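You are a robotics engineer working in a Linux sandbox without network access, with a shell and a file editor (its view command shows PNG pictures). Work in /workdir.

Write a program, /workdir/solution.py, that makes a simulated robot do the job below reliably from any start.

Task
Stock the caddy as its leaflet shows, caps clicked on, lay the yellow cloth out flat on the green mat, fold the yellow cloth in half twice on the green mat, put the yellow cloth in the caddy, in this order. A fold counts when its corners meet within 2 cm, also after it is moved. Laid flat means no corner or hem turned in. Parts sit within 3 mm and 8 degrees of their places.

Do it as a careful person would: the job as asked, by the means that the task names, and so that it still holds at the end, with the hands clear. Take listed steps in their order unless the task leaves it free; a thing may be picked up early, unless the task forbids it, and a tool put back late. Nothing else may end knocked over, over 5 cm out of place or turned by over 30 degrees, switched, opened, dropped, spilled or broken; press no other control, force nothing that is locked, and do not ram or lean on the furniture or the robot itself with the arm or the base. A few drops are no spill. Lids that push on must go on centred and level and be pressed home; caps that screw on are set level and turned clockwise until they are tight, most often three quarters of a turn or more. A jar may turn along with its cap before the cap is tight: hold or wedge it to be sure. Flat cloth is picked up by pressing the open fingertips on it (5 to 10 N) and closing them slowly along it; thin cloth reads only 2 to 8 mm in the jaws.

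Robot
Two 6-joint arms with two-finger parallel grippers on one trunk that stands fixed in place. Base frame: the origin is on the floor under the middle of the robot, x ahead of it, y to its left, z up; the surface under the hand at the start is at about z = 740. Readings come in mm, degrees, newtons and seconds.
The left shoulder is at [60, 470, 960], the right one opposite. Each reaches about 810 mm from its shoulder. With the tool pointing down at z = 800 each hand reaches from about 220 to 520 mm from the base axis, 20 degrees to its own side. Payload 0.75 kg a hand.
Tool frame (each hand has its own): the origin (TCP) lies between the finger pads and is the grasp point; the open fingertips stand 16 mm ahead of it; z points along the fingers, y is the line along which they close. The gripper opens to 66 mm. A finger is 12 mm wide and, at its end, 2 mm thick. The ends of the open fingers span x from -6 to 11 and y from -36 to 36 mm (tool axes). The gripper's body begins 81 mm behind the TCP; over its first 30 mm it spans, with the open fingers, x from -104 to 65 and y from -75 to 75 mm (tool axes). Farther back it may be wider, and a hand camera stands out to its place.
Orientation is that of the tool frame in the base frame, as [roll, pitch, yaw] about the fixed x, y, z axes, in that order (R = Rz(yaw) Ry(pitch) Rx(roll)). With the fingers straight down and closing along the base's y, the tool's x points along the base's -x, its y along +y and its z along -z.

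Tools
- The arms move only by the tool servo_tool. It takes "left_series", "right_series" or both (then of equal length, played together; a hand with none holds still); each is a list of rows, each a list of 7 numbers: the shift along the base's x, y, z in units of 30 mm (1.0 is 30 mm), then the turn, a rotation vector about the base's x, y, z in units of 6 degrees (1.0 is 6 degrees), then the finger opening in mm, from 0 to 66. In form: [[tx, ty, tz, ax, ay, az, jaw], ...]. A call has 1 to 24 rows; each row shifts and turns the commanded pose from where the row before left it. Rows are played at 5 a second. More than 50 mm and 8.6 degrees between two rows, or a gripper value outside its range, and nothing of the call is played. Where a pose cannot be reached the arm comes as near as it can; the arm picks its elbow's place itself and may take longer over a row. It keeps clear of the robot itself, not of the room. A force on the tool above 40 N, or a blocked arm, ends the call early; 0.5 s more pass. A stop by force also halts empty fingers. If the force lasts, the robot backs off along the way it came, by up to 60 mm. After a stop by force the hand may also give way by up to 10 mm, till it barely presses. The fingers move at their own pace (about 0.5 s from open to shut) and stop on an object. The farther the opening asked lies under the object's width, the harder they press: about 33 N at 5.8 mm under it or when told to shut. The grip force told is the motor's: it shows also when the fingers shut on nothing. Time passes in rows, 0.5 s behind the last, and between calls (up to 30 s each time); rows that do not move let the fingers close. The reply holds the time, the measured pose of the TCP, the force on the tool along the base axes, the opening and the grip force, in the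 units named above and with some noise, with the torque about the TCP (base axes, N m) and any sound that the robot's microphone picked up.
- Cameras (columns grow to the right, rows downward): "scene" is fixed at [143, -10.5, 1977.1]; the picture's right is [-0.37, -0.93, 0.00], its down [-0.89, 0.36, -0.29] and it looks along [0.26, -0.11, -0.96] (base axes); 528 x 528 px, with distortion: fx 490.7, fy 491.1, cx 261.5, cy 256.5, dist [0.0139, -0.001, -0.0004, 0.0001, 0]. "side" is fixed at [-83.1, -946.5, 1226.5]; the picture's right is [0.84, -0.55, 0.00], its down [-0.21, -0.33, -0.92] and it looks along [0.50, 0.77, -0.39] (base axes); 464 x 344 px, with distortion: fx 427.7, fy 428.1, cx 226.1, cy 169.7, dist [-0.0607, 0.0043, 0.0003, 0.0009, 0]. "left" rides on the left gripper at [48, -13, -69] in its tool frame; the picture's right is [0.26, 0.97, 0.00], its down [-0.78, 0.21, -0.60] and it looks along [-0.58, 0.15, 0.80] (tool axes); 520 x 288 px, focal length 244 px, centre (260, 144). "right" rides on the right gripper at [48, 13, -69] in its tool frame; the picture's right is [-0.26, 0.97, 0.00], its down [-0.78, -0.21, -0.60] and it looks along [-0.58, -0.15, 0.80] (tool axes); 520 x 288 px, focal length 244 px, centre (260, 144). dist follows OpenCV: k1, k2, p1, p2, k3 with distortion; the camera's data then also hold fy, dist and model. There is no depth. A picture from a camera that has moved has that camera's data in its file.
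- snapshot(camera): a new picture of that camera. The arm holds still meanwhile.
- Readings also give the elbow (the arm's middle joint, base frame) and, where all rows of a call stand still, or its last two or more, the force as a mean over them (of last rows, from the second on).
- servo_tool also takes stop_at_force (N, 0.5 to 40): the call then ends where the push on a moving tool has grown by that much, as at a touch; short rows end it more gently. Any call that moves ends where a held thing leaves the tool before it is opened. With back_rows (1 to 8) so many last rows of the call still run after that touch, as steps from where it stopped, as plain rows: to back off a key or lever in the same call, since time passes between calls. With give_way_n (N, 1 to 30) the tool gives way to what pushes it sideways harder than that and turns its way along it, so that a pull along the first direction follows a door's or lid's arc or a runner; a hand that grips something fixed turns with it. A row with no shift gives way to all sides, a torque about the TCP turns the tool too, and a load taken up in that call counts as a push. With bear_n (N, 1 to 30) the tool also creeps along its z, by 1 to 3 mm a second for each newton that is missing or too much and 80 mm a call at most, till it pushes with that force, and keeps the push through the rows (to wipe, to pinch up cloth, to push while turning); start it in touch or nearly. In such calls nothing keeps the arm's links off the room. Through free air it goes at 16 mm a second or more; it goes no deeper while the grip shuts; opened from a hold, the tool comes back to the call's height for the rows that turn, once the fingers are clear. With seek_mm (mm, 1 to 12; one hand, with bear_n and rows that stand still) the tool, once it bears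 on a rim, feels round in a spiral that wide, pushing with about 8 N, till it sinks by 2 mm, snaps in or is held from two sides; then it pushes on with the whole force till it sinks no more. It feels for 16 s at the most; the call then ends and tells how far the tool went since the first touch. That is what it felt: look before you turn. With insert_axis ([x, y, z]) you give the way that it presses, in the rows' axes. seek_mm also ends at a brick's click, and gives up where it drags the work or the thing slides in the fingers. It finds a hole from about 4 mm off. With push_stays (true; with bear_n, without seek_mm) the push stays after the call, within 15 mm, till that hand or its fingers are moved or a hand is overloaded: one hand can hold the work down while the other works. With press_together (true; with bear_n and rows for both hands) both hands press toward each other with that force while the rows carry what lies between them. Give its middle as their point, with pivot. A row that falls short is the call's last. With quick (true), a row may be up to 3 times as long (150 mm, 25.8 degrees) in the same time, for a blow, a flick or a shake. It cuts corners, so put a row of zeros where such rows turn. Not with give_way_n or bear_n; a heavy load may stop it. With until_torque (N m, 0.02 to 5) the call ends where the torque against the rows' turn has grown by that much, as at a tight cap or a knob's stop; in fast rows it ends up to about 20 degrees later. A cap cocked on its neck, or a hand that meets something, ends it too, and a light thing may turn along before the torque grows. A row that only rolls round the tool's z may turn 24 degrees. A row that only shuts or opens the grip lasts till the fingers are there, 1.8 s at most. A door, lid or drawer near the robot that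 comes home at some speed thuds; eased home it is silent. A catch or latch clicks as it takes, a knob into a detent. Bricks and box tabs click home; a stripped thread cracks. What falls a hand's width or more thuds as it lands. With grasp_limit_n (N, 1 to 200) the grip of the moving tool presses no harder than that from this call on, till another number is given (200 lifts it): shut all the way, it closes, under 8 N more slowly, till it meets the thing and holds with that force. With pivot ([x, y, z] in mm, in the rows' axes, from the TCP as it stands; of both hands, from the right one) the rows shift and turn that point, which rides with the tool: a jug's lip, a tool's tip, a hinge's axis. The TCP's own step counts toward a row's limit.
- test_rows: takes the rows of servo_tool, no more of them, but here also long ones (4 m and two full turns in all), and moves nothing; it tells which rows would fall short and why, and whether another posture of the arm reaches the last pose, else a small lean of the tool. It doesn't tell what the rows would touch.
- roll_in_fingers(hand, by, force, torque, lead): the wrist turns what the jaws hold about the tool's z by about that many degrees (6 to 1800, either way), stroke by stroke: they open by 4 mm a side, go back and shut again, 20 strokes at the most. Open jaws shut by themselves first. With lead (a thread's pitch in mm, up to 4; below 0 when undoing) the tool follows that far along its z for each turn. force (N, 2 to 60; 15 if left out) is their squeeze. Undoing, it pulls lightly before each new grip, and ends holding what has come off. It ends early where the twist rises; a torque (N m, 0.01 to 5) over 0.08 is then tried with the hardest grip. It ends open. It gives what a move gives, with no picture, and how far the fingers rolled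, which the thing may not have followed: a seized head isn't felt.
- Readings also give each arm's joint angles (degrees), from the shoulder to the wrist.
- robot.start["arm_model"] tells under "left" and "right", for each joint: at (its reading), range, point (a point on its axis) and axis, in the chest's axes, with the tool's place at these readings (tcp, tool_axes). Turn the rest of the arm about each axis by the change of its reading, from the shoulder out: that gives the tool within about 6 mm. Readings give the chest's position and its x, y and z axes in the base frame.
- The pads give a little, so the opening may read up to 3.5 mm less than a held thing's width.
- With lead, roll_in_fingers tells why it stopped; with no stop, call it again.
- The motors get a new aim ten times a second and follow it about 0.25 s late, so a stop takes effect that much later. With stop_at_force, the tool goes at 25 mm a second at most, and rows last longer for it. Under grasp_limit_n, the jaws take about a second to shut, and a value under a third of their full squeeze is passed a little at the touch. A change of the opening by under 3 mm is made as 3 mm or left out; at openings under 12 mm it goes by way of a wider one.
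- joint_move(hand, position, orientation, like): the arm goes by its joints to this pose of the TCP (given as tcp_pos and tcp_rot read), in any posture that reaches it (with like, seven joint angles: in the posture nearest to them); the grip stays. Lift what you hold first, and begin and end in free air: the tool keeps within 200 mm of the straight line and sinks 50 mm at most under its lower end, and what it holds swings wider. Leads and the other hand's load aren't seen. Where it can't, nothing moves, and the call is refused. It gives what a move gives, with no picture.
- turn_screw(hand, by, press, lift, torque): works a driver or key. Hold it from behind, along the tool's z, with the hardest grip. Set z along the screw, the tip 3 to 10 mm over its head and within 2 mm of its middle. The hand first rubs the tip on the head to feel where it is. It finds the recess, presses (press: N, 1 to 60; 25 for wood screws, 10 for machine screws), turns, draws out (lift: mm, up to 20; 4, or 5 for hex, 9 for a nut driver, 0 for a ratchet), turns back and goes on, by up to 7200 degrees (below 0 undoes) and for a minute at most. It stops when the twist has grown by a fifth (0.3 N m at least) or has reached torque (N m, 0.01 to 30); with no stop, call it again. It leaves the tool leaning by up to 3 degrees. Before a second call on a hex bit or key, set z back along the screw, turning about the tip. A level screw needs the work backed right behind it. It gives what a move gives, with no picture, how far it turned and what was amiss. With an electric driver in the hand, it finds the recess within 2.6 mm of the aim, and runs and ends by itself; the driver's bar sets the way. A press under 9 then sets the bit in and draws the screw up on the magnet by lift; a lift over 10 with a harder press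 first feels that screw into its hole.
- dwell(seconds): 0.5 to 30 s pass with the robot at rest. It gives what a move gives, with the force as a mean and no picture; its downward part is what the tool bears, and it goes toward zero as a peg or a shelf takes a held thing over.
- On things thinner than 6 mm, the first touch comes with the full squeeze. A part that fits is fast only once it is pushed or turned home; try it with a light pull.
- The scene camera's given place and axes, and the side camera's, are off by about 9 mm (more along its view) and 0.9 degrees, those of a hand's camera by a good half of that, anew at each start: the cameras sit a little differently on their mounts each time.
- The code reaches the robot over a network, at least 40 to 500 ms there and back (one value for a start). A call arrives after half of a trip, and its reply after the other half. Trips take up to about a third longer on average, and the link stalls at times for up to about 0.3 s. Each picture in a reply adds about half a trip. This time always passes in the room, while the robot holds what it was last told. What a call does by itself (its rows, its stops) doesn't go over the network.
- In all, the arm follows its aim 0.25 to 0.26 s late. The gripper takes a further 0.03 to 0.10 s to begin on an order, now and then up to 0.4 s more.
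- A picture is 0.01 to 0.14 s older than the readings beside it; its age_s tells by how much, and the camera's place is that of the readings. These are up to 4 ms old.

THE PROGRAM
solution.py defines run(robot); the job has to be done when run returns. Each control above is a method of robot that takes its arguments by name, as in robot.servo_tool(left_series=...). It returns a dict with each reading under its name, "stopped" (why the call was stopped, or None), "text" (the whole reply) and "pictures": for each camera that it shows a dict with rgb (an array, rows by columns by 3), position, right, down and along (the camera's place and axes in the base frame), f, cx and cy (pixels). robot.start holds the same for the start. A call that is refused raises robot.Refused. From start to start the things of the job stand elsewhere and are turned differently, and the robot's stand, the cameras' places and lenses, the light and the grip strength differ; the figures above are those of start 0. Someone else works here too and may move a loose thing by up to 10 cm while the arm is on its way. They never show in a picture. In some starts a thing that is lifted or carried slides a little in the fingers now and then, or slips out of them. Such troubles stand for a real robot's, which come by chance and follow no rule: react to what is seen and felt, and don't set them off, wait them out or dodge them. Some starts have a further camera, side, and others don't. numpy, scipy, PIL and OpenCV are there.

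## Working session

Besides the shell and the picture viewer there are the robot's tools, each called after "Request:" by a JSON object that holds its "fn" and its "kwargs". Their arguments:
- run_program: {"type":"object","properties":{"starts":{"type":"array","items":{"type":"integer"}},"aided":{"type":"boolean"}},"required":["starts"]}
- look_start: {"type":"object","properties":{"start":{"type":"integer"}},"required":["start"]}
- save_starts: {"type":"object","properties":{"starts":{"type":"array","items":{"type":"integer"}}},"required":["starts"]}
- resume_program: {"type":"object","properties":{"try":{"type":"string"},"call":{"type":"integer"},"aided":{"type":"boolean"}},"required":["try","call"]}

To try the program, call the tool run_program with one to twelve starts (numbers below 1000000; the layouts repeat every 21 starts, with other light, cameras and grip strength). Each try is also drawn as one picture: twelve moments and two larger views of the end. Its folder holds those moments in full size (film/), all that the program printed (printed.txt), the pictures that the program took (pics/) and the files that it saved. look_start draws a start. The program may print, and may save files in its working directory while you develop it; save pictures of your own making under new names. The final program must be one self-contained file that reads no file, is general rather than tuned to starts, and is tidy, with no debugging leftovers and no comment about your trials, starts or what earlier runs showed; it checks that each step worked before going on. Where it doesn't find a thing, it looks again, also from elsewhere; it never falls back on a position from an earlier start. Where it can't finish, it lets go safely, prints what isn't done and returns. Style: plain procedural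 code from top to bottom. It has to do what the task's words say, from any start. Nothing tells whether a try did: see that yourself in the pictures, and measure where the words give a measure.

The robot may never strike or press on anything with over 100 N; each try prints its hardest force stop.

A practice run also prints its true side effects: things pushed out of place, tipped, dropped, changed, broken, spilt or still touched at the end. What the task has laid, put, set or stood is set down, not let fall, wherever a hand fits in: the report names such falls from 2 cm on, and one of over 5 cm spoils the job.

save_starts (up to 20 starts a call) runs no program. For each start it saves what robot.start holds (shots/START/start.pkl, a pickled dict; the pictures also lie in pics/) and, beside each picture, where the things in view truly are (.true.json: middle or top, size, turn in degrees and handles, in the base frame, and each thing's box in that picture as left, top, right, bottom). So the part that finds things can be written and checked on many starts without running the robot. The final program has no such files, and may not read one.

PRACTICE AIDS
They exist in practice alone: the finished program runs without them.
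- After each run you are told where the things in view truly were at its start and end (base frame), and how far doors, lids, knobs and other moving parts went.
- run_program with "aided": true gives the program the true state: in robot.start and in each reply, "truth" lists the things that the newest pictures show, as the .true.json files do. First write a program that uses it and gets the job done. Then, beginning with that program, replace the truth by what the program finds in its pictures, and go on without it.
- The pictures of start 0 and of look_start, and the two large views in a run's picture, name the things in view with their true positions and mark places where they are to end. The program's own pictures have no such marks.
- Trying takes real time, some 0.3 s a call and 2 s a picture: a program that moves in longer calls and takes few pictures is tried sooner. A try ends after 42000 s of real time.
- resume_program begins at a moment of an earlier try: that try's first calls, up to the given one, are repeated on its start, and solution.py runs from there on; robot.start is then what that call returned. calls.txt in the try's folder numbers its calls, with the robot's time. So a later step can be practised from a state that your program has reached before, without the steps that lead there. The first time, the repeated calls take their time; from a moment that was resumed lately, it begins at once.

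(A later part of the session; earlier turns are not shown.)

```bash
cd /workdir && cat t123.py && python3 t123.py 068 2>&1 | tail -40; cat exp/g4.py; cat t122.py
```

```text
import re,glob,ast,numpy as np,os,sys
np.set_printoptions(precision=0,suppress=True,linewidth=220)
def cycles(pat):
    out=[]
    for f in sorted(glob.glob(pat+'/dbg.txt')):
        run=f.split('/')[1]; L=open(f).read().split('\n'); cur=None; fl=None
        for i,l in enumerate(L):
            m=re.match(r'\[(\d+) \d+s\] (see \d+|FOLD1|FOLD2|open|over|mid|laid|pinched|[A-Z]+\w*) (\[\[.*?\]\])',l)
            if 'pinch [' in l: pinch=l
            if not m: continue
            c=np.array(ast.literal_eval(m[3]),float); t=m[2]
            if len(c)<4: continue
            if t.startswith('see'): fl=c; cur=None; continue
            if t=='FOLD1' and cur is None and fl is not None:
                order=[int(np.argmax(fl[:,:2]@d)) for d in ((-1,1),(1,1),(1,-1),(-1,-1))]
                cur=dict(run=run,order=order,flat=fl[order],pinch1=pinch,n={}); out.append(cur)
            if cur is None: continue
            if t=='FOLD2' and 'laid' in cur: t='caddy'
            if t=='FOLD1' and 'FOLD1' in cur: cur['again']=True
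            cur[t]=c[cur['order']]; cur['n'][t]=int(m[1]); cur[t+'_next']=L[i+1]
            if t=='pinched': cur['pinch2']=pinch
    return out
if __name__=='__main__':
  for pat in sys.argv[1:]:
    A=[]
    for c in cycles('runs/'+pat+'*'):
        f=c['FOLD1']; s='%s %3s L%s R%s'%(c['run'][:3],c['run'][9:],f[1]-f[0],f[2]-f[3])
        if 'FOLD2' in c:
            d=[(c[t][2]-c[t][3]) if t in c else np.full(3,np.nan) for t in ('pinched','mid','over','FOLD2','caddy')]
            s+=' | '+' '.join(str(x) for x in d)+' L3 over %.0f open %.0f'%((c['over'][2]-c['over'][0])[1],(c['FOLD2'][2]-c['FOLD2'][0])[1])+' w'+c['pinch2'].split(',')[-1][:5]+c['pinched_next'].split('lean')[1][:4]+c['over_next'].split(']')[-2]+']'
            if abs(d[3]).max()<40: A.append(np.r_[f[1]-f[0],f[2]-f[3],np.concatenate(d)])
        print(s)
    print('mean',np.round(np.nanmean(A,0).reshape(-1,3),1).tolist())
068 115 L[ 3. -7.  3.] R[ 22. -11.  -7.]
068 115 L[ 3. -3.  9.] R[1. 1. 3.] | [5. 1. 2.] [4. 7. 4.] [ 6.  8. -3.] [ 4. 15.  1.] [ 8. 12.  0.] L3 over -24 open 17 w 3.5) 5 t [ 0.9 -0.6 20. ]
068 116 L[ 0. -4.  7.] R[16.  5.  0.]
068 116 L[-1.  7.  5.] R[ 2. 11.  0.]
068 116 L[ 3. -3.  6.] R[1. 2. 2.] | [ 7.  9. 29.] [12. 72. 19.] [30. 64.  4.] [ -3.  12. -12.] [ 0.  8. -5.] L3 over -1 open 1 w 3.6) 0 t [-0.5 -1.3 19.9]
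068 117 L[ 2. -2.  6.] R[2. 0. 1.] | [2. 2. 3.] [3. 2. 1.] [ 9. 10.  0.] [ 3. 10.  2.] [nan nan nan] L3 over -33 open 10 w 4.1) 0 t [ 0.8 -0.7 20.7]
068 117 L[2. 0. 2.] R[-3.  1.  2.] | [ 0.  1. 10.] [  7. 169.  53.] [-15. 178.   7.] [-13. 177.   5.] [nan nan nan] L3 over 6 open 5 w 10.6 0 t [ 2.1 -0.1 20.9]
068 117 L[  6. -12.   1.] R[ 2. -9. -2.] | [-8. -1. -2.] [ 8. 31. -3.] [ 5.  4. 17.] [-6. 21. 16.] [-5. 20. 16.] L3 over -26 open -12 w 2.8) 0 t [ 1.3 -1.6 20.5]
068 118 L[ 4. -4.  1.] R[ 0. -4.  1.] | [-12.  -1.   1.] [16. 68. 24.] [24. 71. -4.] [ -4.  17. -12.] [-2. 20. -9.] L3 over 5 open 7 w 2.9) 0 t [ 1.7 -0.2 20.2]
068 119 L[ 4. -2.  2.] R[ 3. -6.  3.] | [ 3. -4.  0.] [ 8. -9. -1.] [ 8. -9.  4.] [ 2. 20. -1.] [-4. 24. -3.] L3 over -47 open 9 w 5.8) 0 t [ 0.9 -0.1 20.6]
068 119 L[ 4. -6.  0.] R[ 3. -8.  2.] | [ 0. -6.  0.] [22. 14. 21.] [22. 21.  5.] [ 1. 13.  2.] [ 1. 18.  0.] L3 over -41 open 6 w 3.1) 0 t [ 2.3 -0.7 20.2]
068 119 L[0. 3. 0.] R[5. 2. 1.] | [ 7.  1. -3.] [ 0. -5. 12.] [ 9. 15. 12.] [ 6. 23. -1.] [ 4.  6. -3.] L3 over -19 open 1 w 7.6) 0 t [ 2.2 -1.3 22.1]
068 120 L[-1. -7. 11.] R[-1.  0.  3.] | [5. 2. 2.] [56. 71.  6.] [ 48.  65. -15.] [ -3.  11. -10.] [-6. 15. -9.] L3 over 4 open 5 w 8.4) 0 t [ 0.7  0.5 20.2]
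068 120 L[4. 0. 1.] R[-1. -5.  1.] | [-5.  1.  2.] [10. 31.  2.] [17. 30. 11.] [  0.  14. -15.] [  3.  12. -11.] L3 over -25 open 8 w 8.0) 0 t [ 1.2  0.2 20.5]
068 121 L[4. 3. 2.] R[2. 6. 0.] | [ 5.  6. 12.] [-2.  0.  4.] [2. 2. 2.] [-2. 11.  0.] [-8. 16.  2.] L3 over -14 open 7 w 8.6) 0 t [-0.7  0.2 20. ]
068 121 L[-2. -4. 17.] R[29. 10. -5.]
068 122 L[19.  7.  5.] R[2. 0. 1.] | [ 0. -1.  3.] [2. 0. 1.] [1. 0. 1.] [  2.  14. -12.] [-1. 12. -2.] L3 over -39 open 10 w 7.6) 0 t [ 1.9 -0.7 21.1]
068 122 L[ 2.  3. 11.] R[ 0. 11.  8.] | [17. 11.  8.] [  7.  34. -29.] [ 13.  11. -30.] [ 8. -1. -9.] [  1.   3. -10.] L3 over -1 open 1 w 3.4) 0 t [-1.5  0.6 20. ]
068 123 L[ 7. -1.  0.] R[ 3. -2.  1.] | [ 7. -1.  2.] [ 9.  8. -5.] [7. 6. 1.] [-1.  9.  0.] [ -5.  17. -13.] L3 over -4 open 3 w 3.0) 0 t [ 0.2 -0.5 20. ]
068 123 L[ 2. -4.  2.] R[ 3. -2.  2.] | [  9. -11.   2.] [15. -3.  6.] [22. 10.  3.] [11. 19.  7.] [ 13.  30. -15.] L3 over -34 open -8 w 3.0) 0 t [ 0.9  0.2 19.6]
068 124 L[ 3. -8. -2.] R[ 0. -8.  7.] | [-3. -7.  3.] [20. 48. 30.] [31. 53. 20.] [-6. 19. -6.] [nan nan nan] L3 over -14 open 21 w 2.8) 0 t [-1.9  0.5 19.3]
068 124 L[ 4. -1.  1.] R[2. 5. 1.] | [19. -3. 13.] [21. 11.  2.] [16. -2.  3.] [19. 10.  2.] [16.  2. -2.] L3 over -25 open 9 w 3.8) 0 t [-1.6  0.6 19.9]
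068 125 L[ 3. -2.  0.] R[ 5. -1.  5.] | [ 7. -1.  1.] [-7. 31. -6.] [  4.  17. -12.] [ 4.  6. -3.] [ 3.  6. -4.] L3 over 7 open 8 w 2.7) 0 t [ 1.7 -0.1 20.5]
068 125 L[ 4. -3.  1.] R[-3. -1. 12.] | [12. 11. 32.] [-5. 26. -2.] [  6.  18. -12.] [  8.  16. -11.] [  5.  19. -12.] L3 over 7 open 7 w 2.3) 0 t [ 2.  -0.6 21.4]
068 126 L[ 3. -5.  2.] R[10. -2. -2.] | [ 1. -2.  2.] [-7.  3.  0.] [-6.  1. -1.] [1. 4. 3.] [-2.  4.  3.] L3 over -48 open 3 w 7.1) 0 t [-0.8 -0.2 20.7]
068 126 L[ 3. -5. -2.] R[ 3. -3.  2.]
mean [[4.0, -2.4, 3.0], [2.0, -1.0, 2.5], [3.9, 0.3, 5.6], [9.6, 22.0, 4.3], [13.7, 19.8, 0.3], [2.2, 13.2, -3.0], [1.2, 13.6, -4.3]]
def closeups(seen, where, names):
    c=cornerat(seen[0],45); dirs=dict(A=[0,-1,-2],B=[0,-1,-1],C=[1,0,-0.55],D=[1,1,-0.8],E=[0.01,0,-1])
    for n in names:
        rise('right' if where=='caddy' else 'left',915); peer_at(c+12*UP-np.array([15,15,0.]),dirs[n]); report('VIEW_%s_%s'%(where,n)); dbg('  corners',seen[0].round(1).tolist())
def cornerat(c,az): return max(c,key=lambda k:k@towards(az))
def run(robot):
    global PATIENCE
    setup(robot)
    for name in PROFILES:
        try: stock(name)
        except Stuck as e: print(e)
        dbg("DONE", name, true_off(name))
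    rise("right", 930); print('stocked',S['seated'])
    real=globals()['find_cloth']
    def bounded():
        if elapsed()>1620: raise Stuck('time')
        return real()
    globals()['find_cloth']=bounded
    try:
        while True:
            if again_until(fold_first, spread_cloth(), spread_cloth) and again_until(fold_second, see_folded(1), lambda: see_folded(1)):
                seen=see_folded(2)
                if seen:
                    closeups(seen,'mat','BC')
                    if again_until(put_in_caddy, seen, lambda: see_folded(2)):
                        globals()['find_cloth']=real
                        seen=see_folded(2)
                        globals()['find_cloth']=bounded
                        if seen:
                            dbg('LAG',top_layer_lag(seen[0])); report('VIEW_caddy_A'); dbg('  corners',seen[0].round(1).tolist())
                            closeups(seen,'caddy','BECD')
                            print('astray',parts_out_of_place())
                        if elapsed()>1200: break
            if elapsed()>1400: break
    except Stuck as e: print(e)
    print('astray',parts_out_of_place(),[round(float(search_part(n,[look('right')],seat_of(n),0)[1]),2) for n in HOLES])
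    draw_back(); shots(); report('END')
import re,glob,ast,numpy as np,pickle
np.set_printoptions(precision=0,suppress=True,linewidth=200)
V=[]
for f in sorted(glob.glob('runs/068*/dbg.txt')):
    run=f.split('/')[1]; L=open(f).read().split('\n'); order=None; lag=None; cyc=0
    for i,l in enumerate(L):
        m=re.match(r'\[(\d+) \d+s\] (see \d+|FOLD1|VIEW_\w+) (\[\[.*?\]\])',l)
        if 'LAG' in l: lag=float(l.split()[-1])
        if not m: continue
        c=np.array(ast.literal_eval(m[3]),float)
        if m[2].startswith('see'): fl=c
        elif m[2]=='FOLD1': order=[int(np.argmax(fl[:,:2]@d)) for d in ((-1,1),(1,1),(1,-1),(-1,-1))]
        else:
            _,where,k=m[2].split('_'); cyc+= (where,k)==('mat','B')
            V.append(dict(run=run,n=int(m[1]),where=where,k=k,cyc=cyc,true=c[order],corners=np.array(ast.literal_eval(L[i+1].split('corners')[1].strip())),lag=lag))
pickle.dump(V,open('views068.pkl','wb'))
def sp(c,k): return np.linalg.norm(c[:,None,:k]-c[None,:,:k],axis=2).max()
for v in V:
    if (v['where'],v['k'])==('caddy','A'):
        c=v['true']; print(v['run'][9:],v['cyc'],'L2',c[1]-c[0],'L3',c[2]-c[0],'L4',c[3]-c[0],'2D %.0f 3D %.1f'%(sp(c,2),sp(c,3)),'seen %.0f'%v['lag'])
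```

```bash
cd /workdir && python3 t122.py; cat t117.py; python3 t117.py 2>&1 | tail -70
```

```text
115 1 L2 [1. 0. 2.] L3 [0. 9. 8.] L4 [-8. -3.  8.] 2D 14 3D 14.4 seen 19
116 1 L2 [0. 0. 6.] L3 [-1.  3.  8.] L4 [-1. -5. 13.] 2D 8 3D 14.0 seen 14
117 1 L2 [  4. -11.   3.] L3 [-8. -9. 19.] L4 [ -3. -29.   3.] 2D 29 3D 29.3 seen 34
118 1 L2 [2. 1. 2.] L3 [2. 4. 8.] L4 [  4. -16.  17.] 2D 20 3D 23.7 seen 27
119 1 L2 [2. 0. 2.] L3 [-1.  6.  8.] L4 [  3. -18.  11.] 2D 24 3D 24.5 seen 29
119 2 L2 [ 3. -6.  1.] L3 [ 2.  5. 12.] L4 [  1. -13.  12.] 2D 18 3D 18.0 seen 25
119 3 L2 [-1.  7.  0.] L3 [2. 6. 3.] L4 [-2.  0.  6.] 2D 7 3D 9.3 seen 9
120 1 L2 [ 2. -2.  1.] L3 [-4.  7.  3.] L4 [ 2. -8. 12.] 2D 16 3D 18.5 seen 23
120 2 L2 [1. 3. 2.] L3 [-3.  6. 10.] L4 [-6. -6. 21.] 2D 12 3D 22.6 seen 19
121 1 L2 [1. 7. 2.] L3 [-1.  6. 10.] L4 [  7. -10.   8.] 2D 18 3D 19.0 seen 20
122 1 L2 [6. 2. 1.] L3 [ 6.  1. 10.] L4 [  7. -11.  12.] 2D 13 3D 17.7 seen 16
122 2 L2 [1. 6. 1.] L3 [-2.  1.  3.] L4 [-3. -2. 13.] 2D 9 3D 15.0 seen 20
123 2 L2 [ 1. -2.  2.] L3 [-2.  5.  9.] L4 [-15. -25.  24.] 2D 33 3D 37.8 seen 43
124 1 L2 [3. 2. 2.] L3 [ 0.  5. 10.] L4 [-16.   3.  12.] 2D 19 3D 21.5 seen 21
125 1 L2 [1. 3. 1.] L3 [4. 4. 3.] L4 [ 1. -2.  7.] 2D 7 3D 7.8 seen 9
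125 2 L2 [1. 0. 2.] L3 [1. 6. 3.] L4 [ -4. -13.  15.] 2D 20 3D 23.0 seen 27
126 1 L2 [ 1. -1.  4.] L3 [  6. -14.  16.] L4 [  8. -18.  13.] 2D 20 3D 23.6 seen 26
import re,glob,ast,numpy as np,os
np.set_printoptions(precision=0,suppress=True,linewidth=200)
rows=[]
for f in sorted(glob.glob('runs/05[0-9]*/dbg.txt')+glob.glob('runs/06*/dbg.txt')):
    run=f.split('/')[1]; src=open(os.path.dirname(f)+'/solution.py').read(); lead=re.search(r'goal = far - ([\d.]+) \* along',src)
    ev=[]; L=open(f).read().split('\n')
    for i,l in enumerate(L):
        m=re.match(r'\[\d+ \d+s\] (see \d+|FOLD1|FOLD2|open|over|laid|pinched) (\[\[.*?\]\])',l)
        if m:
            c=np.array(ast.literal_eval(m[2]),float)
            meas=re.search(r'flaw ([\d.]+) .*?(\[\[.*?\]\])',L[i+1]) if m[1].startswith('FOLD') else None
            if len(c)==4: ev.append((m[1][:5],c,(float(meas[1]),np.array(ast.literal_eval(meas[2]))) if meas else None))
    for i,e in enumerate(ev):
        if e[0]=='FOLD2' and ev[i-1][0]=='open':
            j=max(k for k in range(i) if ev[k][0]=='FOLD1'); s=[k for k in range(j) if ev[k][0].startswith('see')]
            if not s: continue
            fl=ev[s[-1]][1]; order=[int(np.argmax(fl[:,:2]@d)) for d in ((-1,1),(1,1),(1,-1),(-1,-1))]
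            nxt=ev[i+2][1][order] if i+2<len(ev) and ev[i+1][0]=='laid' and ev[i+2][0]=='FOLD2' else None
            rows.append((run,lead and lead[1],fl[order],ev[j][1][order],e[1][order],nxt,ev[j][2],e[2]))
def sp(c,k): return np.linalg.norm(c[:,None,:k]-c[None,:,:k],axis=2).max()
if __name__=='__main__':
  for run,lead,fl,f1,f2,cd,m1,m2 in rows:
    ov=(m2[1][np.argmax(m2[1]@[1,1])]-m1[1][np.argmax(m1[1]@[1,1])])[1] if m1 and m2 else np.nan
    print(run[:3],run[9:].ljust(3),lead,'zflat',fl[:,2]-741,'| mat dy',f2[1:,1]-f2[0,1],'dx',f2[1:,0]-f2[0,0],'z',f2[1:,2]-f2[0,2],'2D %.0f 3D %.0f'%(sp(f2,2),sp(f2,3)),'meas %.0f flaw %.0f'%(ov,m2[0] if m2 else 0),
      *(('| caddy dy',cd[1:,1]-cd[0,1],'z',cd[1:,2]-cd[0,2],'2D %.0f 3D %.0f'%(sp(cd,2),sp(cd,3))) if cd is not None else ()))
050 1   23 zflat [1. 2. 0. 0.] | mat dy [ 9. 24. 20.] dx [2. 4. 6.] z [1. 2. 7.] 2D 24 3D 24 meas 9 flaw 10 | caddy dy [7. 8. 3.] z [3. 5. 8.] 2D 10 3D 13
050 10  23 zflat [11. 21.  3.  0.] | mat dy [ 2. 11. 11.] dx [-3.  4. -1.] z [1. 0. 5.] 2D 12 3D 12 meas 10 flaw 9 | caddy dy [ 2.  0. -6.] z [5. 6. 7.] 2D 9 3D 10
050 11  23 zflat [0. 0. 0. 4.] | mat dy [ 4. 21. 16.] dx [0. 4. 2.] z [2. 6. 9.] 2D 21 3D 22 meas 18 flaw 7 | caddy dy [3. 7. 1.] z [2. 7. 9.] 2D 8 3D 11
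050 15  23 zflat [0. 0. 0. 0.] | mat dy [ 1. 24. 16.] dx [  2.  -1. -10.] z [ 2.  2. 12.] 2D 24 3D 24 meas 23 flaw 5 | caddy dy [ 3. 11. -2.] z [ 2.  3. 12.] 2D 14 3D 16
050 17  23 zflat [ 0. 10.  0.  0.] | mat dy [ 2. 30. -1.] dx [  2.  -2. -20.] z [5. 5. 5.] 2D 36 3D 36 meas 25 flaw 9 | caddy dy [  4.  17. -11.] z [ 6. 10.  6.] 2D 35 3D 35
050 19  23 zflat [12.  0. 18.  0.] | mat dy [ 2. 21. 11.] dx [ -7. -12.  -3.] z [1. 0. 7.] 2D 24 3D 24 meas 19 flaw 11 | caddy dy [ 3.  9. -5.] z [1. 2. 7.] 2D 16 3D 17
050 2   23 zflat [0. 0. 0. 0.] | mat dy [-6. 16.  7.] dx [-1. -2.  1.] z [1. 7. 6.] 2D 22 3D 23 meas 17 flaw 5 | caddy dy [-3.  8. -4.] z [2. 7. 6.] 2D 12 3D 13
050 3   23 zflat [12.  0.  8.  0.] | mat dy [1. 5. 5.] dx [ -5. -21. -15.] z [6. 6. 4.] 2D 22 3D 22 meas 6 flaw 12 | caddy dy [1. 5. 4.] z [8. 6. 7.] 2D 18 3D 19
050 5   23 zflat [8. 0. 0. 4.] | mat dy [-30.  12.   7.] dx [-2. -3. -2.] z [1. 5. 5.] 2D 42 3D 42 meas 11 flaw 7 | caddy dy [-27.   6.   2.] z [1. 8. 8.] 2D 34 3D 34
050 6   23 zflat [0. 8. 1. 0.] | mat dy [-1. 18. 15.] dx [-1.  1. -2.] z [2. 2. 7.] 2D 19 3D 19 meas 16 flaw 8 | caddy dy [  2.   7. -25.] z [0. 4. 4.] 2D 35 3D 35
050 7   23 zflat [0. 0. 0. 0.] | mat dy [ 0. 11. 10.] dx [ 4. -2.  1.] z [ 1. 10. 10.] 2D 13 3D 15 meas 15 flaw 6 | caddy dy [ 3.  1. -1.] z [ 2. 12. 12.] 2D 7 3D 13
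050 9   23 zflat [1. 0. 0. 0.] | mat dy [-4. 15. 10.] dx [2. 4. 3.] z [1. 3. 5.] 2D 19 3D 19 meas 13 flaw 11 | caddy dy [-1.  7.  2.] z [1. 6. 8.] 2D 8 3D 10
053 43  29 zflat [ 0.  6. 10.  4.] | mat dy [ 2. -4.  8.] dx [  2. -38. -20.] z [ 2. -1. -2.] 2D 40 3D 41 meas 7 flaw 9 | caddy dy [ 3. -1.  7.] z [3. 0. 5.] 2D 32 3D 32
053 46  29 zflat [0. 4. 3. 5.] | mat dy [ 2. 13.  5.] dx [ 3.  2. -1.] z [ 1.  2. 10.] 2D 13 3D 13 meas 8 flaw 9 | caddy dy [ 4.  5. -3.] z [ 2.  3. 13.] 2D 9 3D 13
053 47  29 zflat [ 0. 10.  6.  0.] | mat dy [ 1.  4. -4.] dx [2. 6. 7.] z [2. 3. 4.] 2D 8 3D 9 meas 3 flaw 13 | caddy dy [  2.   1. -16.] z [3. 5. 2.] 2D 19 3D 19
053 48  29 zflat [0. 0. 9. 0.] | mat dy [1. 6. 3.] dx [-2.  4.  5.] z [1. 0. 5.] 2D 8 3D 8 meas 5 flaw 8 | caddy dy [ 2.  2. -2.] z [2. 2. 5.] 2D 7 3D 8
053 49  29 zflat [8. 0. 0. 0.] | mat dy [-3.  8. -1.] dx [  4.   3. -10.] z [ 0.  7. 11.] 2D 16 3D 18 meas 11 flaw 7 | caddy dy [  1.   7. -12.] z [ 1. 10. 13.] 2D 20 3D 20
053 50  29 zflat [0. 0. 0. 0.] | mat dy [-2.  4.  3.] dx [ 2.  0. -6.] z [ 1. 13.  8.] 2D 9 3D 14 meas 7 flaw 11 | caddy dy [ 2.  0. -5.] z [ 1. 11.  8.] 2D 7 3D 11
053 54  29 zflat [ 0.  0. 12.  0.] | mat dy [ 4. 14.  5.] dx [1. 1. 2.] z [1. 1. 4.] 2D 14 3D 14 meas 8 flaw 8 | caddy dy [ 5.  7. -3.] z [1. 2. 5.] 2D 10 3D 11
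053 56  29 zflat [2. 1. 2. 0.] | mat dy [8. 8. 2.] dx [ 8. 16. 15.] z [1. 1. 3.] 2D 18 3D 18 meas 3 flaw 11 | caddy dy [  2.  -3. -11.] z [1. 0. 3.] 2D 19 3D 20
053 57  29 zflat [0. 0. 0. 1.] | mat dy [16. 25. 19.] dx [16. 11.  9.] z [-1.  7.  7.] 2D 27 3D 28 meas 9 flaw 7 | caddy dy [16. 15.  9.] z [-1.  9.  9.] 2D 24 3D 24
053 58  29 zflat [3. 7. 0. 1.] | mat dy [ 0. 16.  4.] dx [  2.  -7. -13.] z [ 7.  7. 17.] 2D 18 3D 22 meas 15 flaw 7 | caddy dy [ 3. 12. -3.] z [ 8. 12. 15.] 2D 15 3D 19
053 61  29 zflat [ 0. 17.  0.  1.] | mat dy [-4. 23.  3.] dx [ 4. -7. -9.] z [7. 2. 7.] 2D 29 3D 30 meas 27 flaw 11
053 61  29 zflat [0. 0. 0. 0.] | mat dy [13. 23. 15.] dx [11. 15.  3.] z [-2.  9.  7.] 2D 27 3D 29 meas 10 flaw 8 | caddy dy [14. 21. 16.] z [-2.  8.  7.] 2D 26 3D 27
054 42  26 zflat [4. 9. 0. 0.] | mat dy [11. 21. 16.] dx [-15.  -7.  -6.] z [3. 7. 8.] 2D 22 3D 23 meas 11 flaw 6 | caddy dy [8. 8. 4.] z [6. 8. 9.] 2D 11 3D 12
054 65  26 zflat [6. 9. 0. 8.] | mat dy [12.  5. 15.] dx [16. -6.  9.] z [ 1.  4. 14.] 2D 23 3D 23 meas 3 flaw 10 | caddy dy [ 4. -3.  1.] z [ 6.  5. 16.] 2D 11 3D 16
054 69  26 zflat [0. 8. 0. 0.] | mat dy [-7. 16.  4.] dx [ 4. -8.  0.] z [3. 4. 3.] 2D 26 3D 26 meas 13 flaw 12 | caddy dy [ -4.  11. -10.] z [4. 5. 3.] 2D 24 3D 24
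054 75  26 zflat [ 0. 10.  0.  0.] | mat dy [   8.   10. -163.] dx [-11. -13.  11.] z [ 4. 16.  0.] 2D 175 3D 175 meas 9 flaw 15 | caddy dy [  11.   14. -138.] z [ 4. 13.  0.] 2D 156 3D 156
054 78  26 zflat [4. 3. 0. 0.] | mat dy [  15.   13. -110.] dx [-28.  -9.   7.] z [1. 7. 0.] 2D 130 3D 130 meas 1 flaw 14 | caddy dy [  20.   15. -103.] z [4. 5. 0.] 2D 127 3D 127
054 79  26 zflat [ 1.  9.  1. 11.] | mat dy [-12.  17.  -7.] dx [  4. -20. -11.] z [11. 17. 10.] 2D 38 3D 38 meas 10 flaw 13 | caddy dy [-15.  15. -13.] z [ 8.  6. 11.] 2D 40 3D 40
054 80  26 zflat [0. 0. 0. 0.] | mat dy [-3. 11. -2.] dx [  3.  -5. -13.] z [ 0. 16. 11.] 2D 16 3D 23 meas 8 flaw 10 | caddy dy [  1.   9. -11.] z [ 1. 10.  8.] 2D 20 3D 20
054 83  26 zflat [0. 0. 0. 0.] | mat dy [12. 25. 23.] dx [15. 15. 12.] z [-2.  1.  3.] 2D 29 3D 29 meas 10 flaw 9 | caddy dy [12. 13.  8.] z [-1.  4.  5.] 2D 22 3D 23
062 101 27 zflat [0. 7. 0. 6.] | mat dy [-5. 15.  8.] dx [ -4.  -5. -13.] z [ 9. 14. 19.] 2D 20 3D 24 meas 12 flaw 8 | caddy dy [ 1. 12.  7.] z [ 8.  9. 13.] 2D 13 3D 18
062 102 27 zflat [0. 6. 5. 1.] | mat dy [-15.   0. -34.] dx [23. 17. 14.] z [0. 5. 7.] 2D 37 3D 37 meas 9 flaw 6 | caddy dy [-19.  -9. -36.] z [-2.  3.  5.] 2D 37 3D 37
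062 84  27 zflat [0. 0. 3. 0.] | mat dy [-1. 16. -1.] dx [17. 12.  6.] z [-1.  3.  5.] 2D 20 3D 20 meas 13 flaw 8 | caddy dy [ -3.   8. -13.] z [0. 1. 4.] 2D 21 3D 21
062 85  27 zflat [ 1.  0.  0. 10.] | mat dy [-1.  5. -4.] dx [  1.   0. -11.] z [ 1.  3. 13.] 2D 14 3D 17 meas 5 flaw 10 | caddy dy [ 0.  3. -5.] z [ 2.  3. 13.] 2D 12 3D 17
062 85  27 zflat [0. 8. 1. 0.] | mat dy [ -9.   1. -62.] dx [ -4.   3. -52.] z [11. 11. 17.] 2D 84 3D 84 meas 6 flaw 9 | caddy dy [ -5.   2. -19.] z [ 9. 11.  8.] 2D 21 3D 21
062 87  27 zflat [0. 5. 1. 2.] | mat dy [ 4. 10.  7.] dx [-1. -2. -1.] z [2. 2. 5.] 2D 10 3D 10 meas 2 flaw 9 | caddy dy [ 3.  1. -5.] z [2. 3. 9.] 2D 9 3D 11
062 89  27 zflat [ 7. 10.  0.  2.] | mat dy [0. 5. 2.] dx [-6.  3.  4.] z [ 7. 12. 13.] 2D 10 3D 14 meas 4 flaw 8 | caddy dy [5. 3. 0.] z [ 7. 13. 12.] 2D 10 3D 14
062 93  27 zflat [4. 8. 1. 0.] | mat dy [-3.  6. -1.] dx [ 1.  1. -9.] z [ 4. 14. 23.] 2D 12 3D 25 meas 8 flaw 11 | caddy dy [ 0.  0. -8.] z [ 5. 13. 11.] 2D 9 3D 14
062 95  27 zflat [0. 0. 2. 0.] | mat dy [ 2. 22. 13.] dx [ 4. -5. -7.] z [2. 3. 5.] 2D 23 3D 23 meas 14 flaw 8 | caddy dy [ 3. 14.  7.] z [1. 3. 6.] 2D 15 3D 15
062 96  27 zflat [0. 0. 0. 0.] | mat dy [-3. 12.  5.] dx [ 1. -1.  1.] z [2. 5. 6.] 2D 15 3D 15 meas 11 flaw 8 | caddy dy [1. 8. 1.] z [3. 4. 6.] 2D 9 3D 9
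062 97  27 zflat [0. 8. 6. 1.] | mat dy [-5.  6.  0.] dx [1. 0. 0.] z [ 8.  6. 13.] 2D 11 3D 13 meas 11 flaw 9 | caddy dy [-1.  6. -1.] z [ 9.  7. 13.] 2D 7 3D 13
062 98  27 zflat [0. 5. 0. 0.] | mat dy [ -1.  12. -60.] dx [  0.  -2. -37.] z [ 2.  2. 30.] 2D 80 3D 85 meas 7 flaw 15
062 98  27 zflat [ 5. 11.  0.  0.] | mat dy [12. 19.  5.] dx [14. 16. 14.] z [ 6. 16. 25.] 2D 25 3D 30 meas 7 flaw 13 | caddy dy [  2.   4. -11.] z [ 6. 14.  9.] 2D 16 3D 17
068 115 29.5 zflat [2. 8. 4. 0.] | mat dy [-2. 17.  2.] dx [ 3.  1. -3.] z [1. 4. 3.] 2D 19 3D 19 meas 13 flaw 10 | caddy dy [ 0.  9. -3.] z [2. 8. 8.] 2D 14 3D 14
068 116 29.5 zflat [0. 7. 0. 7.] | mat dy [ -2.   1. -11.] dx [2. 2. 5.] z [ 6.  9. 21.] 2D 12 3D 24 meas 5 flaw 7 | caddy dy [ 0.  3. -5.] z [ 6.  8. 13.] 2D 8 3D 14
068 117 29.5 zflat [1. 5. 0. 0.] | mat dy [-1. 10.  0.] dx [ 2.  2. -1.] z [ 4. 10.  8.] 2D 11 3D 14 meas 10 flaw 14
068 117 29.5 zflat [0. 0. 0. 4.] | mat dy [   1.    5. -172.] dx [ 2. -9.  4.] z [ 2.  4. -1.] 2D 177 3D 178 meas 2 flaw 18
068 117 29.5 zflat [0. 2. 0. 0.] | mat dy [-12. -12. -33.] dx [ 6. -8. -2.] z [ 1. 21.  5.] 2D 33 3D 33 meas 8 flaw 7 | caddy dy [-11.  -9. -29.] z [ 3. 19.  3.] 2D 29 3D 29
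068 118 29.5 zflat [0. 0. 0. 8.] | mat dy [ -3.   7. -10.] dx [4. 4. 8.] z [ 1.  6. 18.] 2D 17 3D 22 meas 2 flaw 12 | caddy dy [  1.   4. -16.] z [ 2.  8. 17.] 2D 20 3D 24
068 119 29.5 zflat [0. 0. 0. 2.] | mat dy [ -3.   9. -11.] dx [ 4.  0. -2.] z [ 1. 10. 11.] 2D 20 3D 20 meas 12 flaw 7 | caddy dy [  0.   6. -18.] z [ 2.  8. 11.] 2D 24 3D 25
068 119 29.5 zflat [0. 0. 0. 4.] | mat dy [-6.  6. -7.] dx [3. 2. 1.] z [ 0. 18. 16.] 2D 13 3D 22 meas 8 flaw 12 | caddy dy [ -6.   5. -13.] z [ 1. 12. 12.] 2D 18 3D 18
068 119 29.5 zflat [3. 0. 0. 0.] | mat dy [  5.   1. -22.] dx [-1.  3. -3.] z [ 0. 10. 11.] 2D 27 3D 29 meas 3 flaw 12 | caddy dy [7. 6. 0.] z [0. 3. 6.] 2D 7 3D 9
068 120 29.5 zflat [0. 7. 3. 0.] | mat dy [-4.  5. -6.] dx [ 2. -3.  0.] z [ 0.  4. 14.] 2D 11 3D 15 meas 7 flaw 10 | caddy dy [-2.  7. -8.] z [ 1.  3. 12.] 2D 16 3D 18
068 120 29.5 zflat [0. 0. 0. 0.] | mat dy [ 0.  8. -6.] dx [3. 2. 2.] z [ 2.  6. 21.] 2D 14 3D 22 meas 10 flaw 8 | caddy dy [ 3.  6. -6.] z [ 2. 10. 21.] 2D 12 3D 23
068 121 29.5 zflat [5. 0. 0. 0.] | mat dy [ 4.  7. -4.] dx [ 3. -2.  0.] z [2. 6. 6.] 2D 11 3D 11 meas 7 flaw 8 | caddy dy [  7.   6. -10.] z [ 2. 10.  8.] 2D 18 3D 19
068 122 29.5 zflat [9. 0. 0. 0.] | mat dy [ 6. 10. -4.] dx [17. 19. 17.] z [ 2. 14. 26.] 2D 21 3D 31 meas 5 flaw 6 | caddy dy [  2.   1. -11.] z [ 1. 10. 12.] 2D 13 3D 18
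068 122 29.5 zflat [7. 7. 9. 0.] | mat dy [4. 1. 2.] dx [  1.  -2. -10.] z [ 1.  3. 12.] 2D 11 3D 16 meas 4 flaw 6 | caddy dy [ 6.  1. -2.] z [ 1.  3. 13.] 2D 9 3D 15
068 123 29.5 zflat [1. 0. 0. 0.] | mat dy [-2.  3. -6.] dx [5. 7. 8.] z [0. 7. 7.] 2D 10 3D 12 meas 2 flaw 10 | caddy dy [ 1.  8. -9.] z [ 0. 15. 28.] 2D 18 3D 32
068 123 29.5 zflat [ 0.  3.  0. 10.] | mat dy [ -6.  -8. -27.] dx [  3.  -2. -13.] z [ 3. 28. 21.] 2D 30 3D 37 meas -1 flaw 7 | caddy dy [ -2.   5. -25.] z [ 2.  9. 24.] 2D 33 3D 38
068 124 29.5 zflat [0. 0. 7. 0.] | mat dy [-9. 21.  2.] dx [ 4. -9. -3.] z [0. 2. 8.] 2D 33 3D 33 meas 17 flaw 10
068 124 29.5 zflat [0. 0. 0. 0.] | mat dy [ 0.  9. -1.] dx [  4.   1. -18.] z [ 2. 12. 10.] 2D 22 3D 23 meas 9 flaw 7 | caddy dy [2. 5. 3.] z [ 2. 10. 12.] 2D 19 3D 21
068 125 29.5 zflat [0. 0. 1. 4.] | mat dy [-2.  8.  2.] dx [ 3.  0. -4.] z [1. 2. 5.] 2D 10 3D 10 meas 7 flaw 8 | caddy dy [ 3.  4. -2.] z [1. 3. 7.] 2D 7 3D 8
068 125 29.5 zflat [ 0.  2. 10.  7.] | mat dy [-3.  7. -9.] dx [ 2.  2. -6.] z [ 1.  2. 13.] 2D 18 3D 21 meas 9 flaw 6 | caddy dy [  0.   6. -13.] z [ 2.  3. 15.] 2D 20 3D 23
068 126 29.5 zflat [3. 0. 0. 0.] | mat dy [-4.  3. -1.] dx [ 1.  0. -1.] z [ 2. 16. 13.] 2D 7 3D 16 meas 10 flaw 10 | caddy dy [ -1. -14. -18.] z [ 4. 16. 13.] 2D 20 3D 24
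```

```bash
cd /workdir && cat src/cloth.py
```

```text
# ---------------------------------------------------------------- seeing the cloth

SIDE = 294.0
CELL = 1.5
HEAPED, FLAT = (2, 12, 24, 36), (2,)  # the heights at which the cloth is looked for


def learn_scene():
    """Puts the scene camera right on the caddy, and finds the mat's front edge with it."""
    raw = overview()
    fits = [fitted_to_caddy(view, (6, 4, 2.5)) for view in aimed_at_caddy(raw, 2.5, 3)]
    view = max(fits, key=lambda fit: len(fit[1][0]))[0]
    S["model"]["scene"] = np.r_[turn_vector(raw["R"].T @ view["R"]), raw["R"].T @ (view["t"] - raw["t"])]
    learn_colour_cast("scene", [view])
    xs, ys = S["caddy"][0] + np.arange(-330, -140), S["caddy"][1] + np.arange(-100, 400, 20)
    places = np.dstack([*np.meshgrid(xs, ys), np.full((len(ys), len(xs)), TABLE)])
    mat = ndimage.minimum_filter1d(sample(mat_colour(view), project(view, places)) > 0.5, 9)
    S["front"] = np.percentile([xs[row.argmax()] - 4 for row in mat if row.any()], 30)
    dbg("scene", S["model"]["scene"], [len(f[1][0]) for f in fits], S["front"], S["caddy"])


def on_mat(depth, aside):
    """The place on the mat so far behind its front edge and so far left of the caddy's middle."""
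    return np.array([S["front"] + depth, S["caddy"][1] + aside, TABLE])


def over_mat(places):
    return (np.abs(places - on_mat(300, 240))[..., :2] < (300, 430)).all(-1)


def largest_patch(cells):
    labels = ndimage.label(cells)[0]
    return labels == 1 + np.argmax(np.bincount(labels.ravel(), minlength=2)[1:])


def cloth_chart(views, middle, heights, reach=330):
    """The table seen from above round a place: which cells hold the cloth, and where the first cell lies.

    A cell holds it if, at one of the heights, no view shows the mat there and one shows cloth; two must higher up.
    So does a cell that is hidden from view and has cloth round it."""
    steps = np.arange(-reach, reach, CELL)
    places = np.dstack([*np.meshgrid(middle[0] + steps, middle[1] + steps), np.full((len(steps),) * 2, TABLE)])
    maps = [np.dstack([(1 + colour_map(view, colour)) * view["free"] for colour in ("cloth", "mat")]).astype(np.float32)
            for view in views]
    cloth = 0
    for height in heights:
        seen = np.sort([cv2.remap(both, project(view, places + height * UP).astype(np.float32), None, cv2.INTER_LINEAR) - 1
                        for view, both in zip(views, maps)], 0)[-2:]
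        agreed = seen[-1 if height == heights[0] else 0, ..., 0]
        cloth = np.maximum(cloth, np.minimum(agreed, 1 - seen[-1, ..., 1]))
    cells = largest_patch(ndimage.binary_closing((cloth > 0.35) & over_mat(places), iterations=2))
    if cells.any() and len(heights) == 1:
        hull = cv2.fillConvexPoly(np.zeros(cells.shape, np.uint8), cv2.convexHull(np.argwhere(cells.T).astype(np.int32)), 1)
        cells = largest_patch(cells | (hull > 0) & (seen[0, ..., 0] < 0) & (seen[-1].max(-1) < 0.35))
    return ndimage.binary_fill_holes(cells), places[0, 0]


def off_caddy(places):
    """How far places lie outside the caddy, seen from above."""
    return (np.abs(to_caddy(places)) - CADDY_HIGH)[..., :2].max(-1)


def depth_map(chart):
    """A function that tells how far points lie inside that part of the cloth's outline which is clear of the caddy."""
    depth = CELL * (ndimage.distance_transform_edt(chart[0]) - ndimage.distance_transform_edt(~chart[0]))
    return lambda points: np.minimum(sample(depth, (points - chart[1])[..., :2] / CELL, -99.0), off_caddy(points) - 12)


def area_of(chart):
    """The cloth's outline as a share of its whole area."""
    return chart[0].sum() * (CELL / SIDE)**2


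def middle_of(chart):
    return chart[1] + CELL * at(ndimage.center_of_mass(chart[0])[::-1], 0)


def outline_of(chart):
    """Points 2 mm apart round the cloth, anticlockwise."""
    contour = max(cv2.findContours(chart[0].astype(np.uint8), cv2.RETR_EXTERNAL, cv2.CHAIN_APPROX_NONE)[0], key=len)
    smoothed = ndimage.gaussian_filter1d(contour[::-1, 0] + 0.0, 1, axis=0, mode="wrap")
    points = chart[1] + CELL * np.c_[smoothed, np.zeros(len(contour))]
    way = np.r_[0, np.cumsum(np.linalg.norm(np.diff(points, axis=0), axis=1))]
    return np.column_stack([np.interp(np.arange(0, way[-1], 2), way, column) for column in points.T])


def tips_of(outline):
    """The outline's points that stick out: index, and how unlike a clean corner each is."""
    def arms(reach):
        return [(np.roll(outline, k, 0) - outline) / np.linalg.norm(np.roll(outline, k, 0) - outline, axis=1)[:, None]
                for k in (-reach, reach)]

    angles = [np.degrees(np.arctan2(np.cross(a, b)[:, 2], (a * b).sum(1))) % 360 for a, b in map(arms, (7, 14, 26))]
    sharpness = (angles[0] + angles[1]) / 2
    found = np.flatnonzero((sharpness == ndimage.minimum_filter1d(sharpness, 25, mode="wrap")) & (sharpness < 166))
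    return [(i, np.mean([max(angle[i] - 97, 0.6 * (87 - angle[i]), 0) for angle in angles])) for i in found]


def rectangle_of(outline):
    """The corners, anticlockwise, of the four straight sides that fit an outline, and how far each lies off it."""
    corners = np.c_[cv2.boxPoints(cv2.minAreaRect(outline[:, :2].astype(np.float32))), np.full(4, TABLE)]
    corners = corners[np.argsort([heading(corner - corners.mean(0)) for corner in corners])]
    for width in (25, 8):
        lines = []
        for a, b in zip(corners, np.roll(corners, -1, 0)):
            share, off = (outline - a) @ (b - a) / np.sum((b - a)**2), np.cross(unit(b - a), outline - a)[:, 2]
            near = (np.abs(share - 0.5) < 0.44) & (np.abs(off) < width)
            slope, start = np.polyfit(share[near], off[near], 1) if near.sum() > 15 else (0, 0)
            ends = [[*(end + by * np.cross(UP, unit(b - a)))[:2], 1] for end, by in ((a, start), (b, start + slope))]
            lines.append(np.cross(*ends))
        meets = np.cross(np.roll(lines, 1, 0), lines)
        corners = np.c_[meets[:, :2] / meets[:, 2:], np.full(4, TABLE)]
    rim = np.vstack([np.linspace(a, b, 60, endpoint=False) for a, b in zip(corners, np.roll(corners, -1, 0))])
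    gaps = np.linalg.norm(rim[:, None] - outline, axis=2)
    return corners, max(gaps.min(1).max(), gaps.min(0).max())


def sides_of(corners):
    return np.linalg.norm(np.roll(corners, -1, 0) - corners, axis=1)


def overlook(hand, middle):
    """The cost and pose for a hand's camera to have the whole cloth in view between the fingers, from its own side."""
    camera, options = camera_in_tool(hand), []
    for azimuth in range(26, 111, 14):
        for lean in range(-8, 21, 7):
            for distance in (400, 450, 500):
                R = tool_frame(-azimuth * LEFTWARD[hand], lean)
                aim = middle - R @ [30, 24 * LEFTWARD[hand], 0]
                pose = pose_with(camera["t"] + distance * camera["R"][:, 2], aim, R)
                options.append((strain(hand, pose) + abs(azimuth - 82) / 5 + abs(lean) / 3 + abs(distance - 480) / 12, pose))
    return min(options, key=lambda option: option[0])


def find_cloth():
    """Looks at the cloth with the scene camera and the hands' cameras. Returns the views and its middle."""
    views = [overview()]
    for search in (None, on_mat(200, 300), on_mat(170, 0), on_mat(200, 560)):
        if search is not None:
            hand = "left" if search[1] > S["caddy"][1] + 100 else "right"
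            swing({other: PARKED[other] for other in HANDS if other != hand})
            views = [look_from(hand, overlook(hand, search)[1]), look("scene")]
        chart = cloth_chart(views, on_mat(250, 270), (10,), 520)
        for last in (False, True):
            if area_of(chart) > 0.05:
                aimed = middle_of(chart)
                options = {hand: overlook(hand, aimed) for hand in HANDS}
                hands = [hand for hand in HANDS if options[hand][0] < 150]
                swing({hand: options[hand][1] if hand in hands else PARKED[hand] for hand in HANDS}, OPEN)
                views += [look(hand) for hand in hands]
                chart = cloth_chart(views, aimed, (10,))
                if area_of(chart) > 0.05 and (last or np.linalg.norm(middle_of(chart) - aimed) < 14):
                    return views, middle_of(chart)
    raise Stuck("the cloth is nowhere to be seen")


def shows_cloth(places):
    """The share of these places at which the scene camera sees the cloth."""
    view = look("scene")
    return sample(colour_map(view, "cloth"), project(view, places)).mean()


def has_moved(views, middle, hands):
    """True if these hands' cameras now see bare mat where the views showed the cloth."""
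    before = ndimage.binary_erosion(cloth_chart(views, middle, HEAPED)[0], iterations=7)
    now = cloth_chart(views + [look(hand) for hand in hands], middle, HEAPED)[0]
    dbg("lost", round((before & ~now).sum() * CELL**2))
    return (before & ~now).sum() * CELL**2 > 400


# ---------------------------------------------------------------- handling the cloth

FINGERTIP = np.array([5.0, 0, TIP])
PINCH_OPENING = 46.0
SHUT = 1.0  # the opening asked for on cloth: a harder squeeze would crease it
GRIPPER, SHUT_GRIPPER = (np.vstack(gripper_pieces(opening)) for opening in (PINCH_OPENING, 9))
LEVEL_HOLD = {hand: tool_frame(-87 * side, 6) for hand, side in LEFTWARD.items()}  # for an edge held from left to right


def tip_pose(place, azimuth, lean):
    """The pose that puts the lowest part of the fingers' ends at a place."""
    return pose_with(FINGERTIP + [np.clip(lean / 3, -5, 5), 0, 0], place, tool_frame(azimuth, lean))


def tip_of(hand):
    p, R = tool_pose(hand)
    return p + R @ FINGERTIP


def holds(hand):
    return SHUT + 0.6 < reading(hand, "gripper_width") < 25


def effort(hand, pose, gripper=GRIPPER):
    """How awkward a pose is for an arm, and how near the stocked caddy: 0 when easy, over 100 when out of the question."""
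    cost = strain(hand, pose) + 6 * max(0, joints_at(hand, pose)[1] - 63)
    return cost if cost > 100 else cost + 12 * max(0, 10 - clearance(gripper @ pose[1].T + pose[0]))


def stance(hand, places, azimuth, gripper=SHUT_GRIPPER):
    """How awkward it is to have the fingertips at these places with this azimuth, and the best lean for it."""
    return min((lean / 4 + max(effort(hand, tip_pose(place, azimuth, lean), gripper) for place in places), lean)
               for lean in range(0, 41, 5))


def peer_at(target, direction):
    """A close look at a place, as nearly along a direction as an arm can manage."""
    options = []
    for hand, azimuth, lean, distance in product(HANDS, range(-45, 61, 15), range(-35, 36, 7), (200, 240, 290, 350)):
        camera, R = camera_in_tool(hand), tool_frame(heading(direction) + azimuth, lean)
        pose = pose_with(camera["t"] + distance * camera["R"][:, 2], target, R)
        off_line = np.linalg.norm(R @ camera["R"][:, 2] - unit(direction))
        options.append((70 * off_line + distance / 8 + effort(hand, pose), hand, pose))
    _, hand, pose = min(options, key=lambda option: option[0])
    dbg("  peer", hand, round(_), pose[0].round(), (pose[1] @ camera_in_tool(hand)["R"][:, 2]).round(1))
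    swing({other: PARKED[other] for other in HANDS if other != hand})
    swing({hand: shifted(pose, 40 * UP)}, OPEN)
    go(hand, pose, rest=1)
    view = look(hand)
    lift_off([hand], 40)
    return view


def gap_between(*poses):
    """The least distance between two grippers at these poses."""
    return cdist(*[GRIPPER[::3] @ R.T + p for p, R in poses]).min()


def keep_apart(poses):
    return gap_between(*poses.values()) > 45


def hover(poses, opening):
    """Brings hands over these poses, one after the other if they would pass too near. True if they have got there."""
    goals = {hand: shifted(pose, 110 * UP) for hand, pose in poses.items()}
    if len(goals) == 2:
        lefts, rights = ([chain(hand, q)[2] for q in np.linspace(true_joints(hand), joints_at(hand, goals[hand]), 13)]
                         for hand in HANDS)
        gaps = np.array([[gap_between(left, right) for right in rights] for left in lefts])
        if gaps.diagonal().min() < 35:
            first = "left" if min(*gaps[:, 0], *gaps[-1]) > min(*gaps[0], *gaps[:, -1]) else "right"
            dbg("one by one", first)
            swing({first: goals[first]}, opening)
    return swing(goals, opening)


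def touch_down(poses, force):
    """Brings the fingertips down on the cloth and has them bear on it. False if something was in the way."""
    return all(follow({hand: [shifted(pose, height * UP)] for hand, pose in poses.items()}, step=26)
               for height in (28, 10, 1)) and press(poses, force)


def lift_off(hands, by=110):
    follow({hand: [shifted(tool_pose(hand), by * UP)] for hand in hands}, step=30)


def close_on_cloth(hands):
    """Closes the fingers slowly and gently. True if all these hands then hold something."""
    jaws = np.arange(SHUT, max(S["jaw"][hand] for hand in hands) - 3, 4)[::-1]
    send({hand: np.array([[*(-0.004 * UP), 0, 0, 0, jaw] for jaw in jaws]) for hand in hands}, grasp_limit_n=12)
    still(hands, [SHUT] * 2)
    dbg("pinch", [(h, tip_of(h), reading(h, "gripper_width")) for h in hands])
    return all(holds(hand) for hand in hands)


def pinch(poses, force=7):
    """Presses the open fingertips on the cloth at these poses and closes them along it. True if all hold it."""
    return touch_down(poses, force) and close_on_cloth(poses)


def shift_with_fingers(hand, shift, jaws, **options):
    """Shifts the tool evenly, keeping its push, while the fingers go through these openings."""
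    pose, q = tool_pose(hand), true_joints(hand)
    shares = np.linspace(0, 1, len(jaws) + 1)[1:]
    rows = rows_for(hand, [joints_at(hand, shifted(pose, share * shift), q) for share in shares], S["push"][hand])
    rows[:, 6], S["jaw"][hand] = jaws, jaws[-1]
    send({hand: rows}, **options)


def let_go(hands, opening=34, rise=110):
    """Opens the fingers and draws them back along their own line."""
    still(hands, np.linspace(12, opening, 4))
    follow({hand: [shifted(tool_pose(hand), -25 * tool_pose(hand)[1][:, 2])] for hand in hands}, step=14)
    lift_off(hands, rise)


def slide(strokes, force=6):
    """Presses shut fingertips on the cloth and draws it along. A stroke is a list of places for a hand."""
    starts = {}
    for hand, stroke in strokes.items():
        (cost, lean), azimuth = min((stance(hand, stroke, radial(hand, stroke[0]) + by), radial(hand, stroke[0]) + by)
                                    for by in (0, 25, -25, 50, -50))
        if cost < 150:
            starts[hand] = tip_pose(stroke[0], azimuth, lean)
    if starts and hover(starts, 0):
        if touch_down(starts, force):
            follow({hand: [shifted(tool_pose(hand), place - strokes[hand][0]) for place in strokes[hand][1:]]
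                    for hand in starts}, step=8, push=-force * UP)
            dbg("slid", [(h, tip_of(h) - strokes[h][-1]) for h in starts])
        lift_off(starts)


def held_line():
    """The middle of the line between both hands' fingertips, the yaw square to it, and half its length."""
    left, right = tip_of("left"), tip_of("right")
    return (left + right) / 2, wrap(heading(left - right) - 90), np.linalg.norm(left - right) / 2


def stretch():
    """Draws the hands apart until the cloth between them holds them back."""
    for step in range(16):
        _, yaw, before = held_line()
        done = follow({hand: [shifted(tool_pose(hand), 7 * side * towards(yaw + 90))] for hand, side in LEFTWARD.items()})
        half = held_line()[2]
        if not done or step and half - before < 4.5 or half > 0.62 * SIDE:
            break
    dbg("stretched", step, round(2 * half))


def carried(hand, place, R):
    """A pose with the fingertips at a place, tipped away from the shoulder as far as the arm's reach asks."""
    across = np.cross(towards(radial(hand, place)), UP)
    for by in range(0, 60, 2):
        pose = pose_with(FINGERTIP, place, turn(by * across) @ R)
        if wrist_span(hand, pose) < 578:
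            break
    return pose


def line_poses(middle, yaw, half, frames=LEVEL_HOLD):
    """Poses for both hands at the ends of a line (middle, yaw square to it, half length), tipped clear of each other."""
    for by in range(0, 46, 3):
        poses = {hand: carried(hand, middle + side * half * towards(yaw + 90), turn(-side * by * towards(yaw)) @ frames[hand])
                 for hand, side in LEFTWARD.items()}
        if keep_apart(poses):
            break
    return poses


def carry(stations, step=28):
    """Leads both hands through stations, each of which has a pose for either."""
    return follow({hand: [station[hand] for station in stations] for hand in HANDS}, step=step)


def trail(end, direction, length, tilt=0, run_up=0):
    """The way, with the fingers' tilt, that lays down what hangs so far from the fingertips and ends at a place.

    Over the run-up only the hem touches and is drawn along."""
    return [(end - back * direction + height * UP, share * tilt) for back, height, share in (
        (1.1 * length + run_up, length + 25, 0), (1.08 * length + run_up, length, 0), (0.88 * length, 0.82 * length, 0.3),
        (0.45 * length, 0.34 * length + 8, 0.8), (0.18 * length, 0.1 * length + 16, 1), (0, 20, 1))]


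def set_down(hands):
    """Lowers whatever these hands hold of the cloth onto the mat, and lets go."""
    height = min(tip_of(hand)[2] for hand in hands) - TABLE
    if height > 35 and len(hands) == 2:
        for drop in np.linspace(height - 35, 0, 8):
            poses = {hand: shifted(tool_pose(hand), -drop * UP) for hand in hands}
            if min(clearance(GRIPPER @ R.T + p) for p, R in poses.values()) > 10:
                break
        carry([poses])
    elif height > 35 and holds(*hands):
        hand, = hands
        goal = on_mat(150, 280 + 70 * LEFTWARD[hand])
        frame = tool_frame(radial(hand, goal), 0)
        go(hand, *[carried(hand, goal + z * UP, frame) for z in (max(height, 150), 35)], step=28)
    let_go(hands)
    swing({hand: PARKED[hand] for hand in hands}, OPEN)
```

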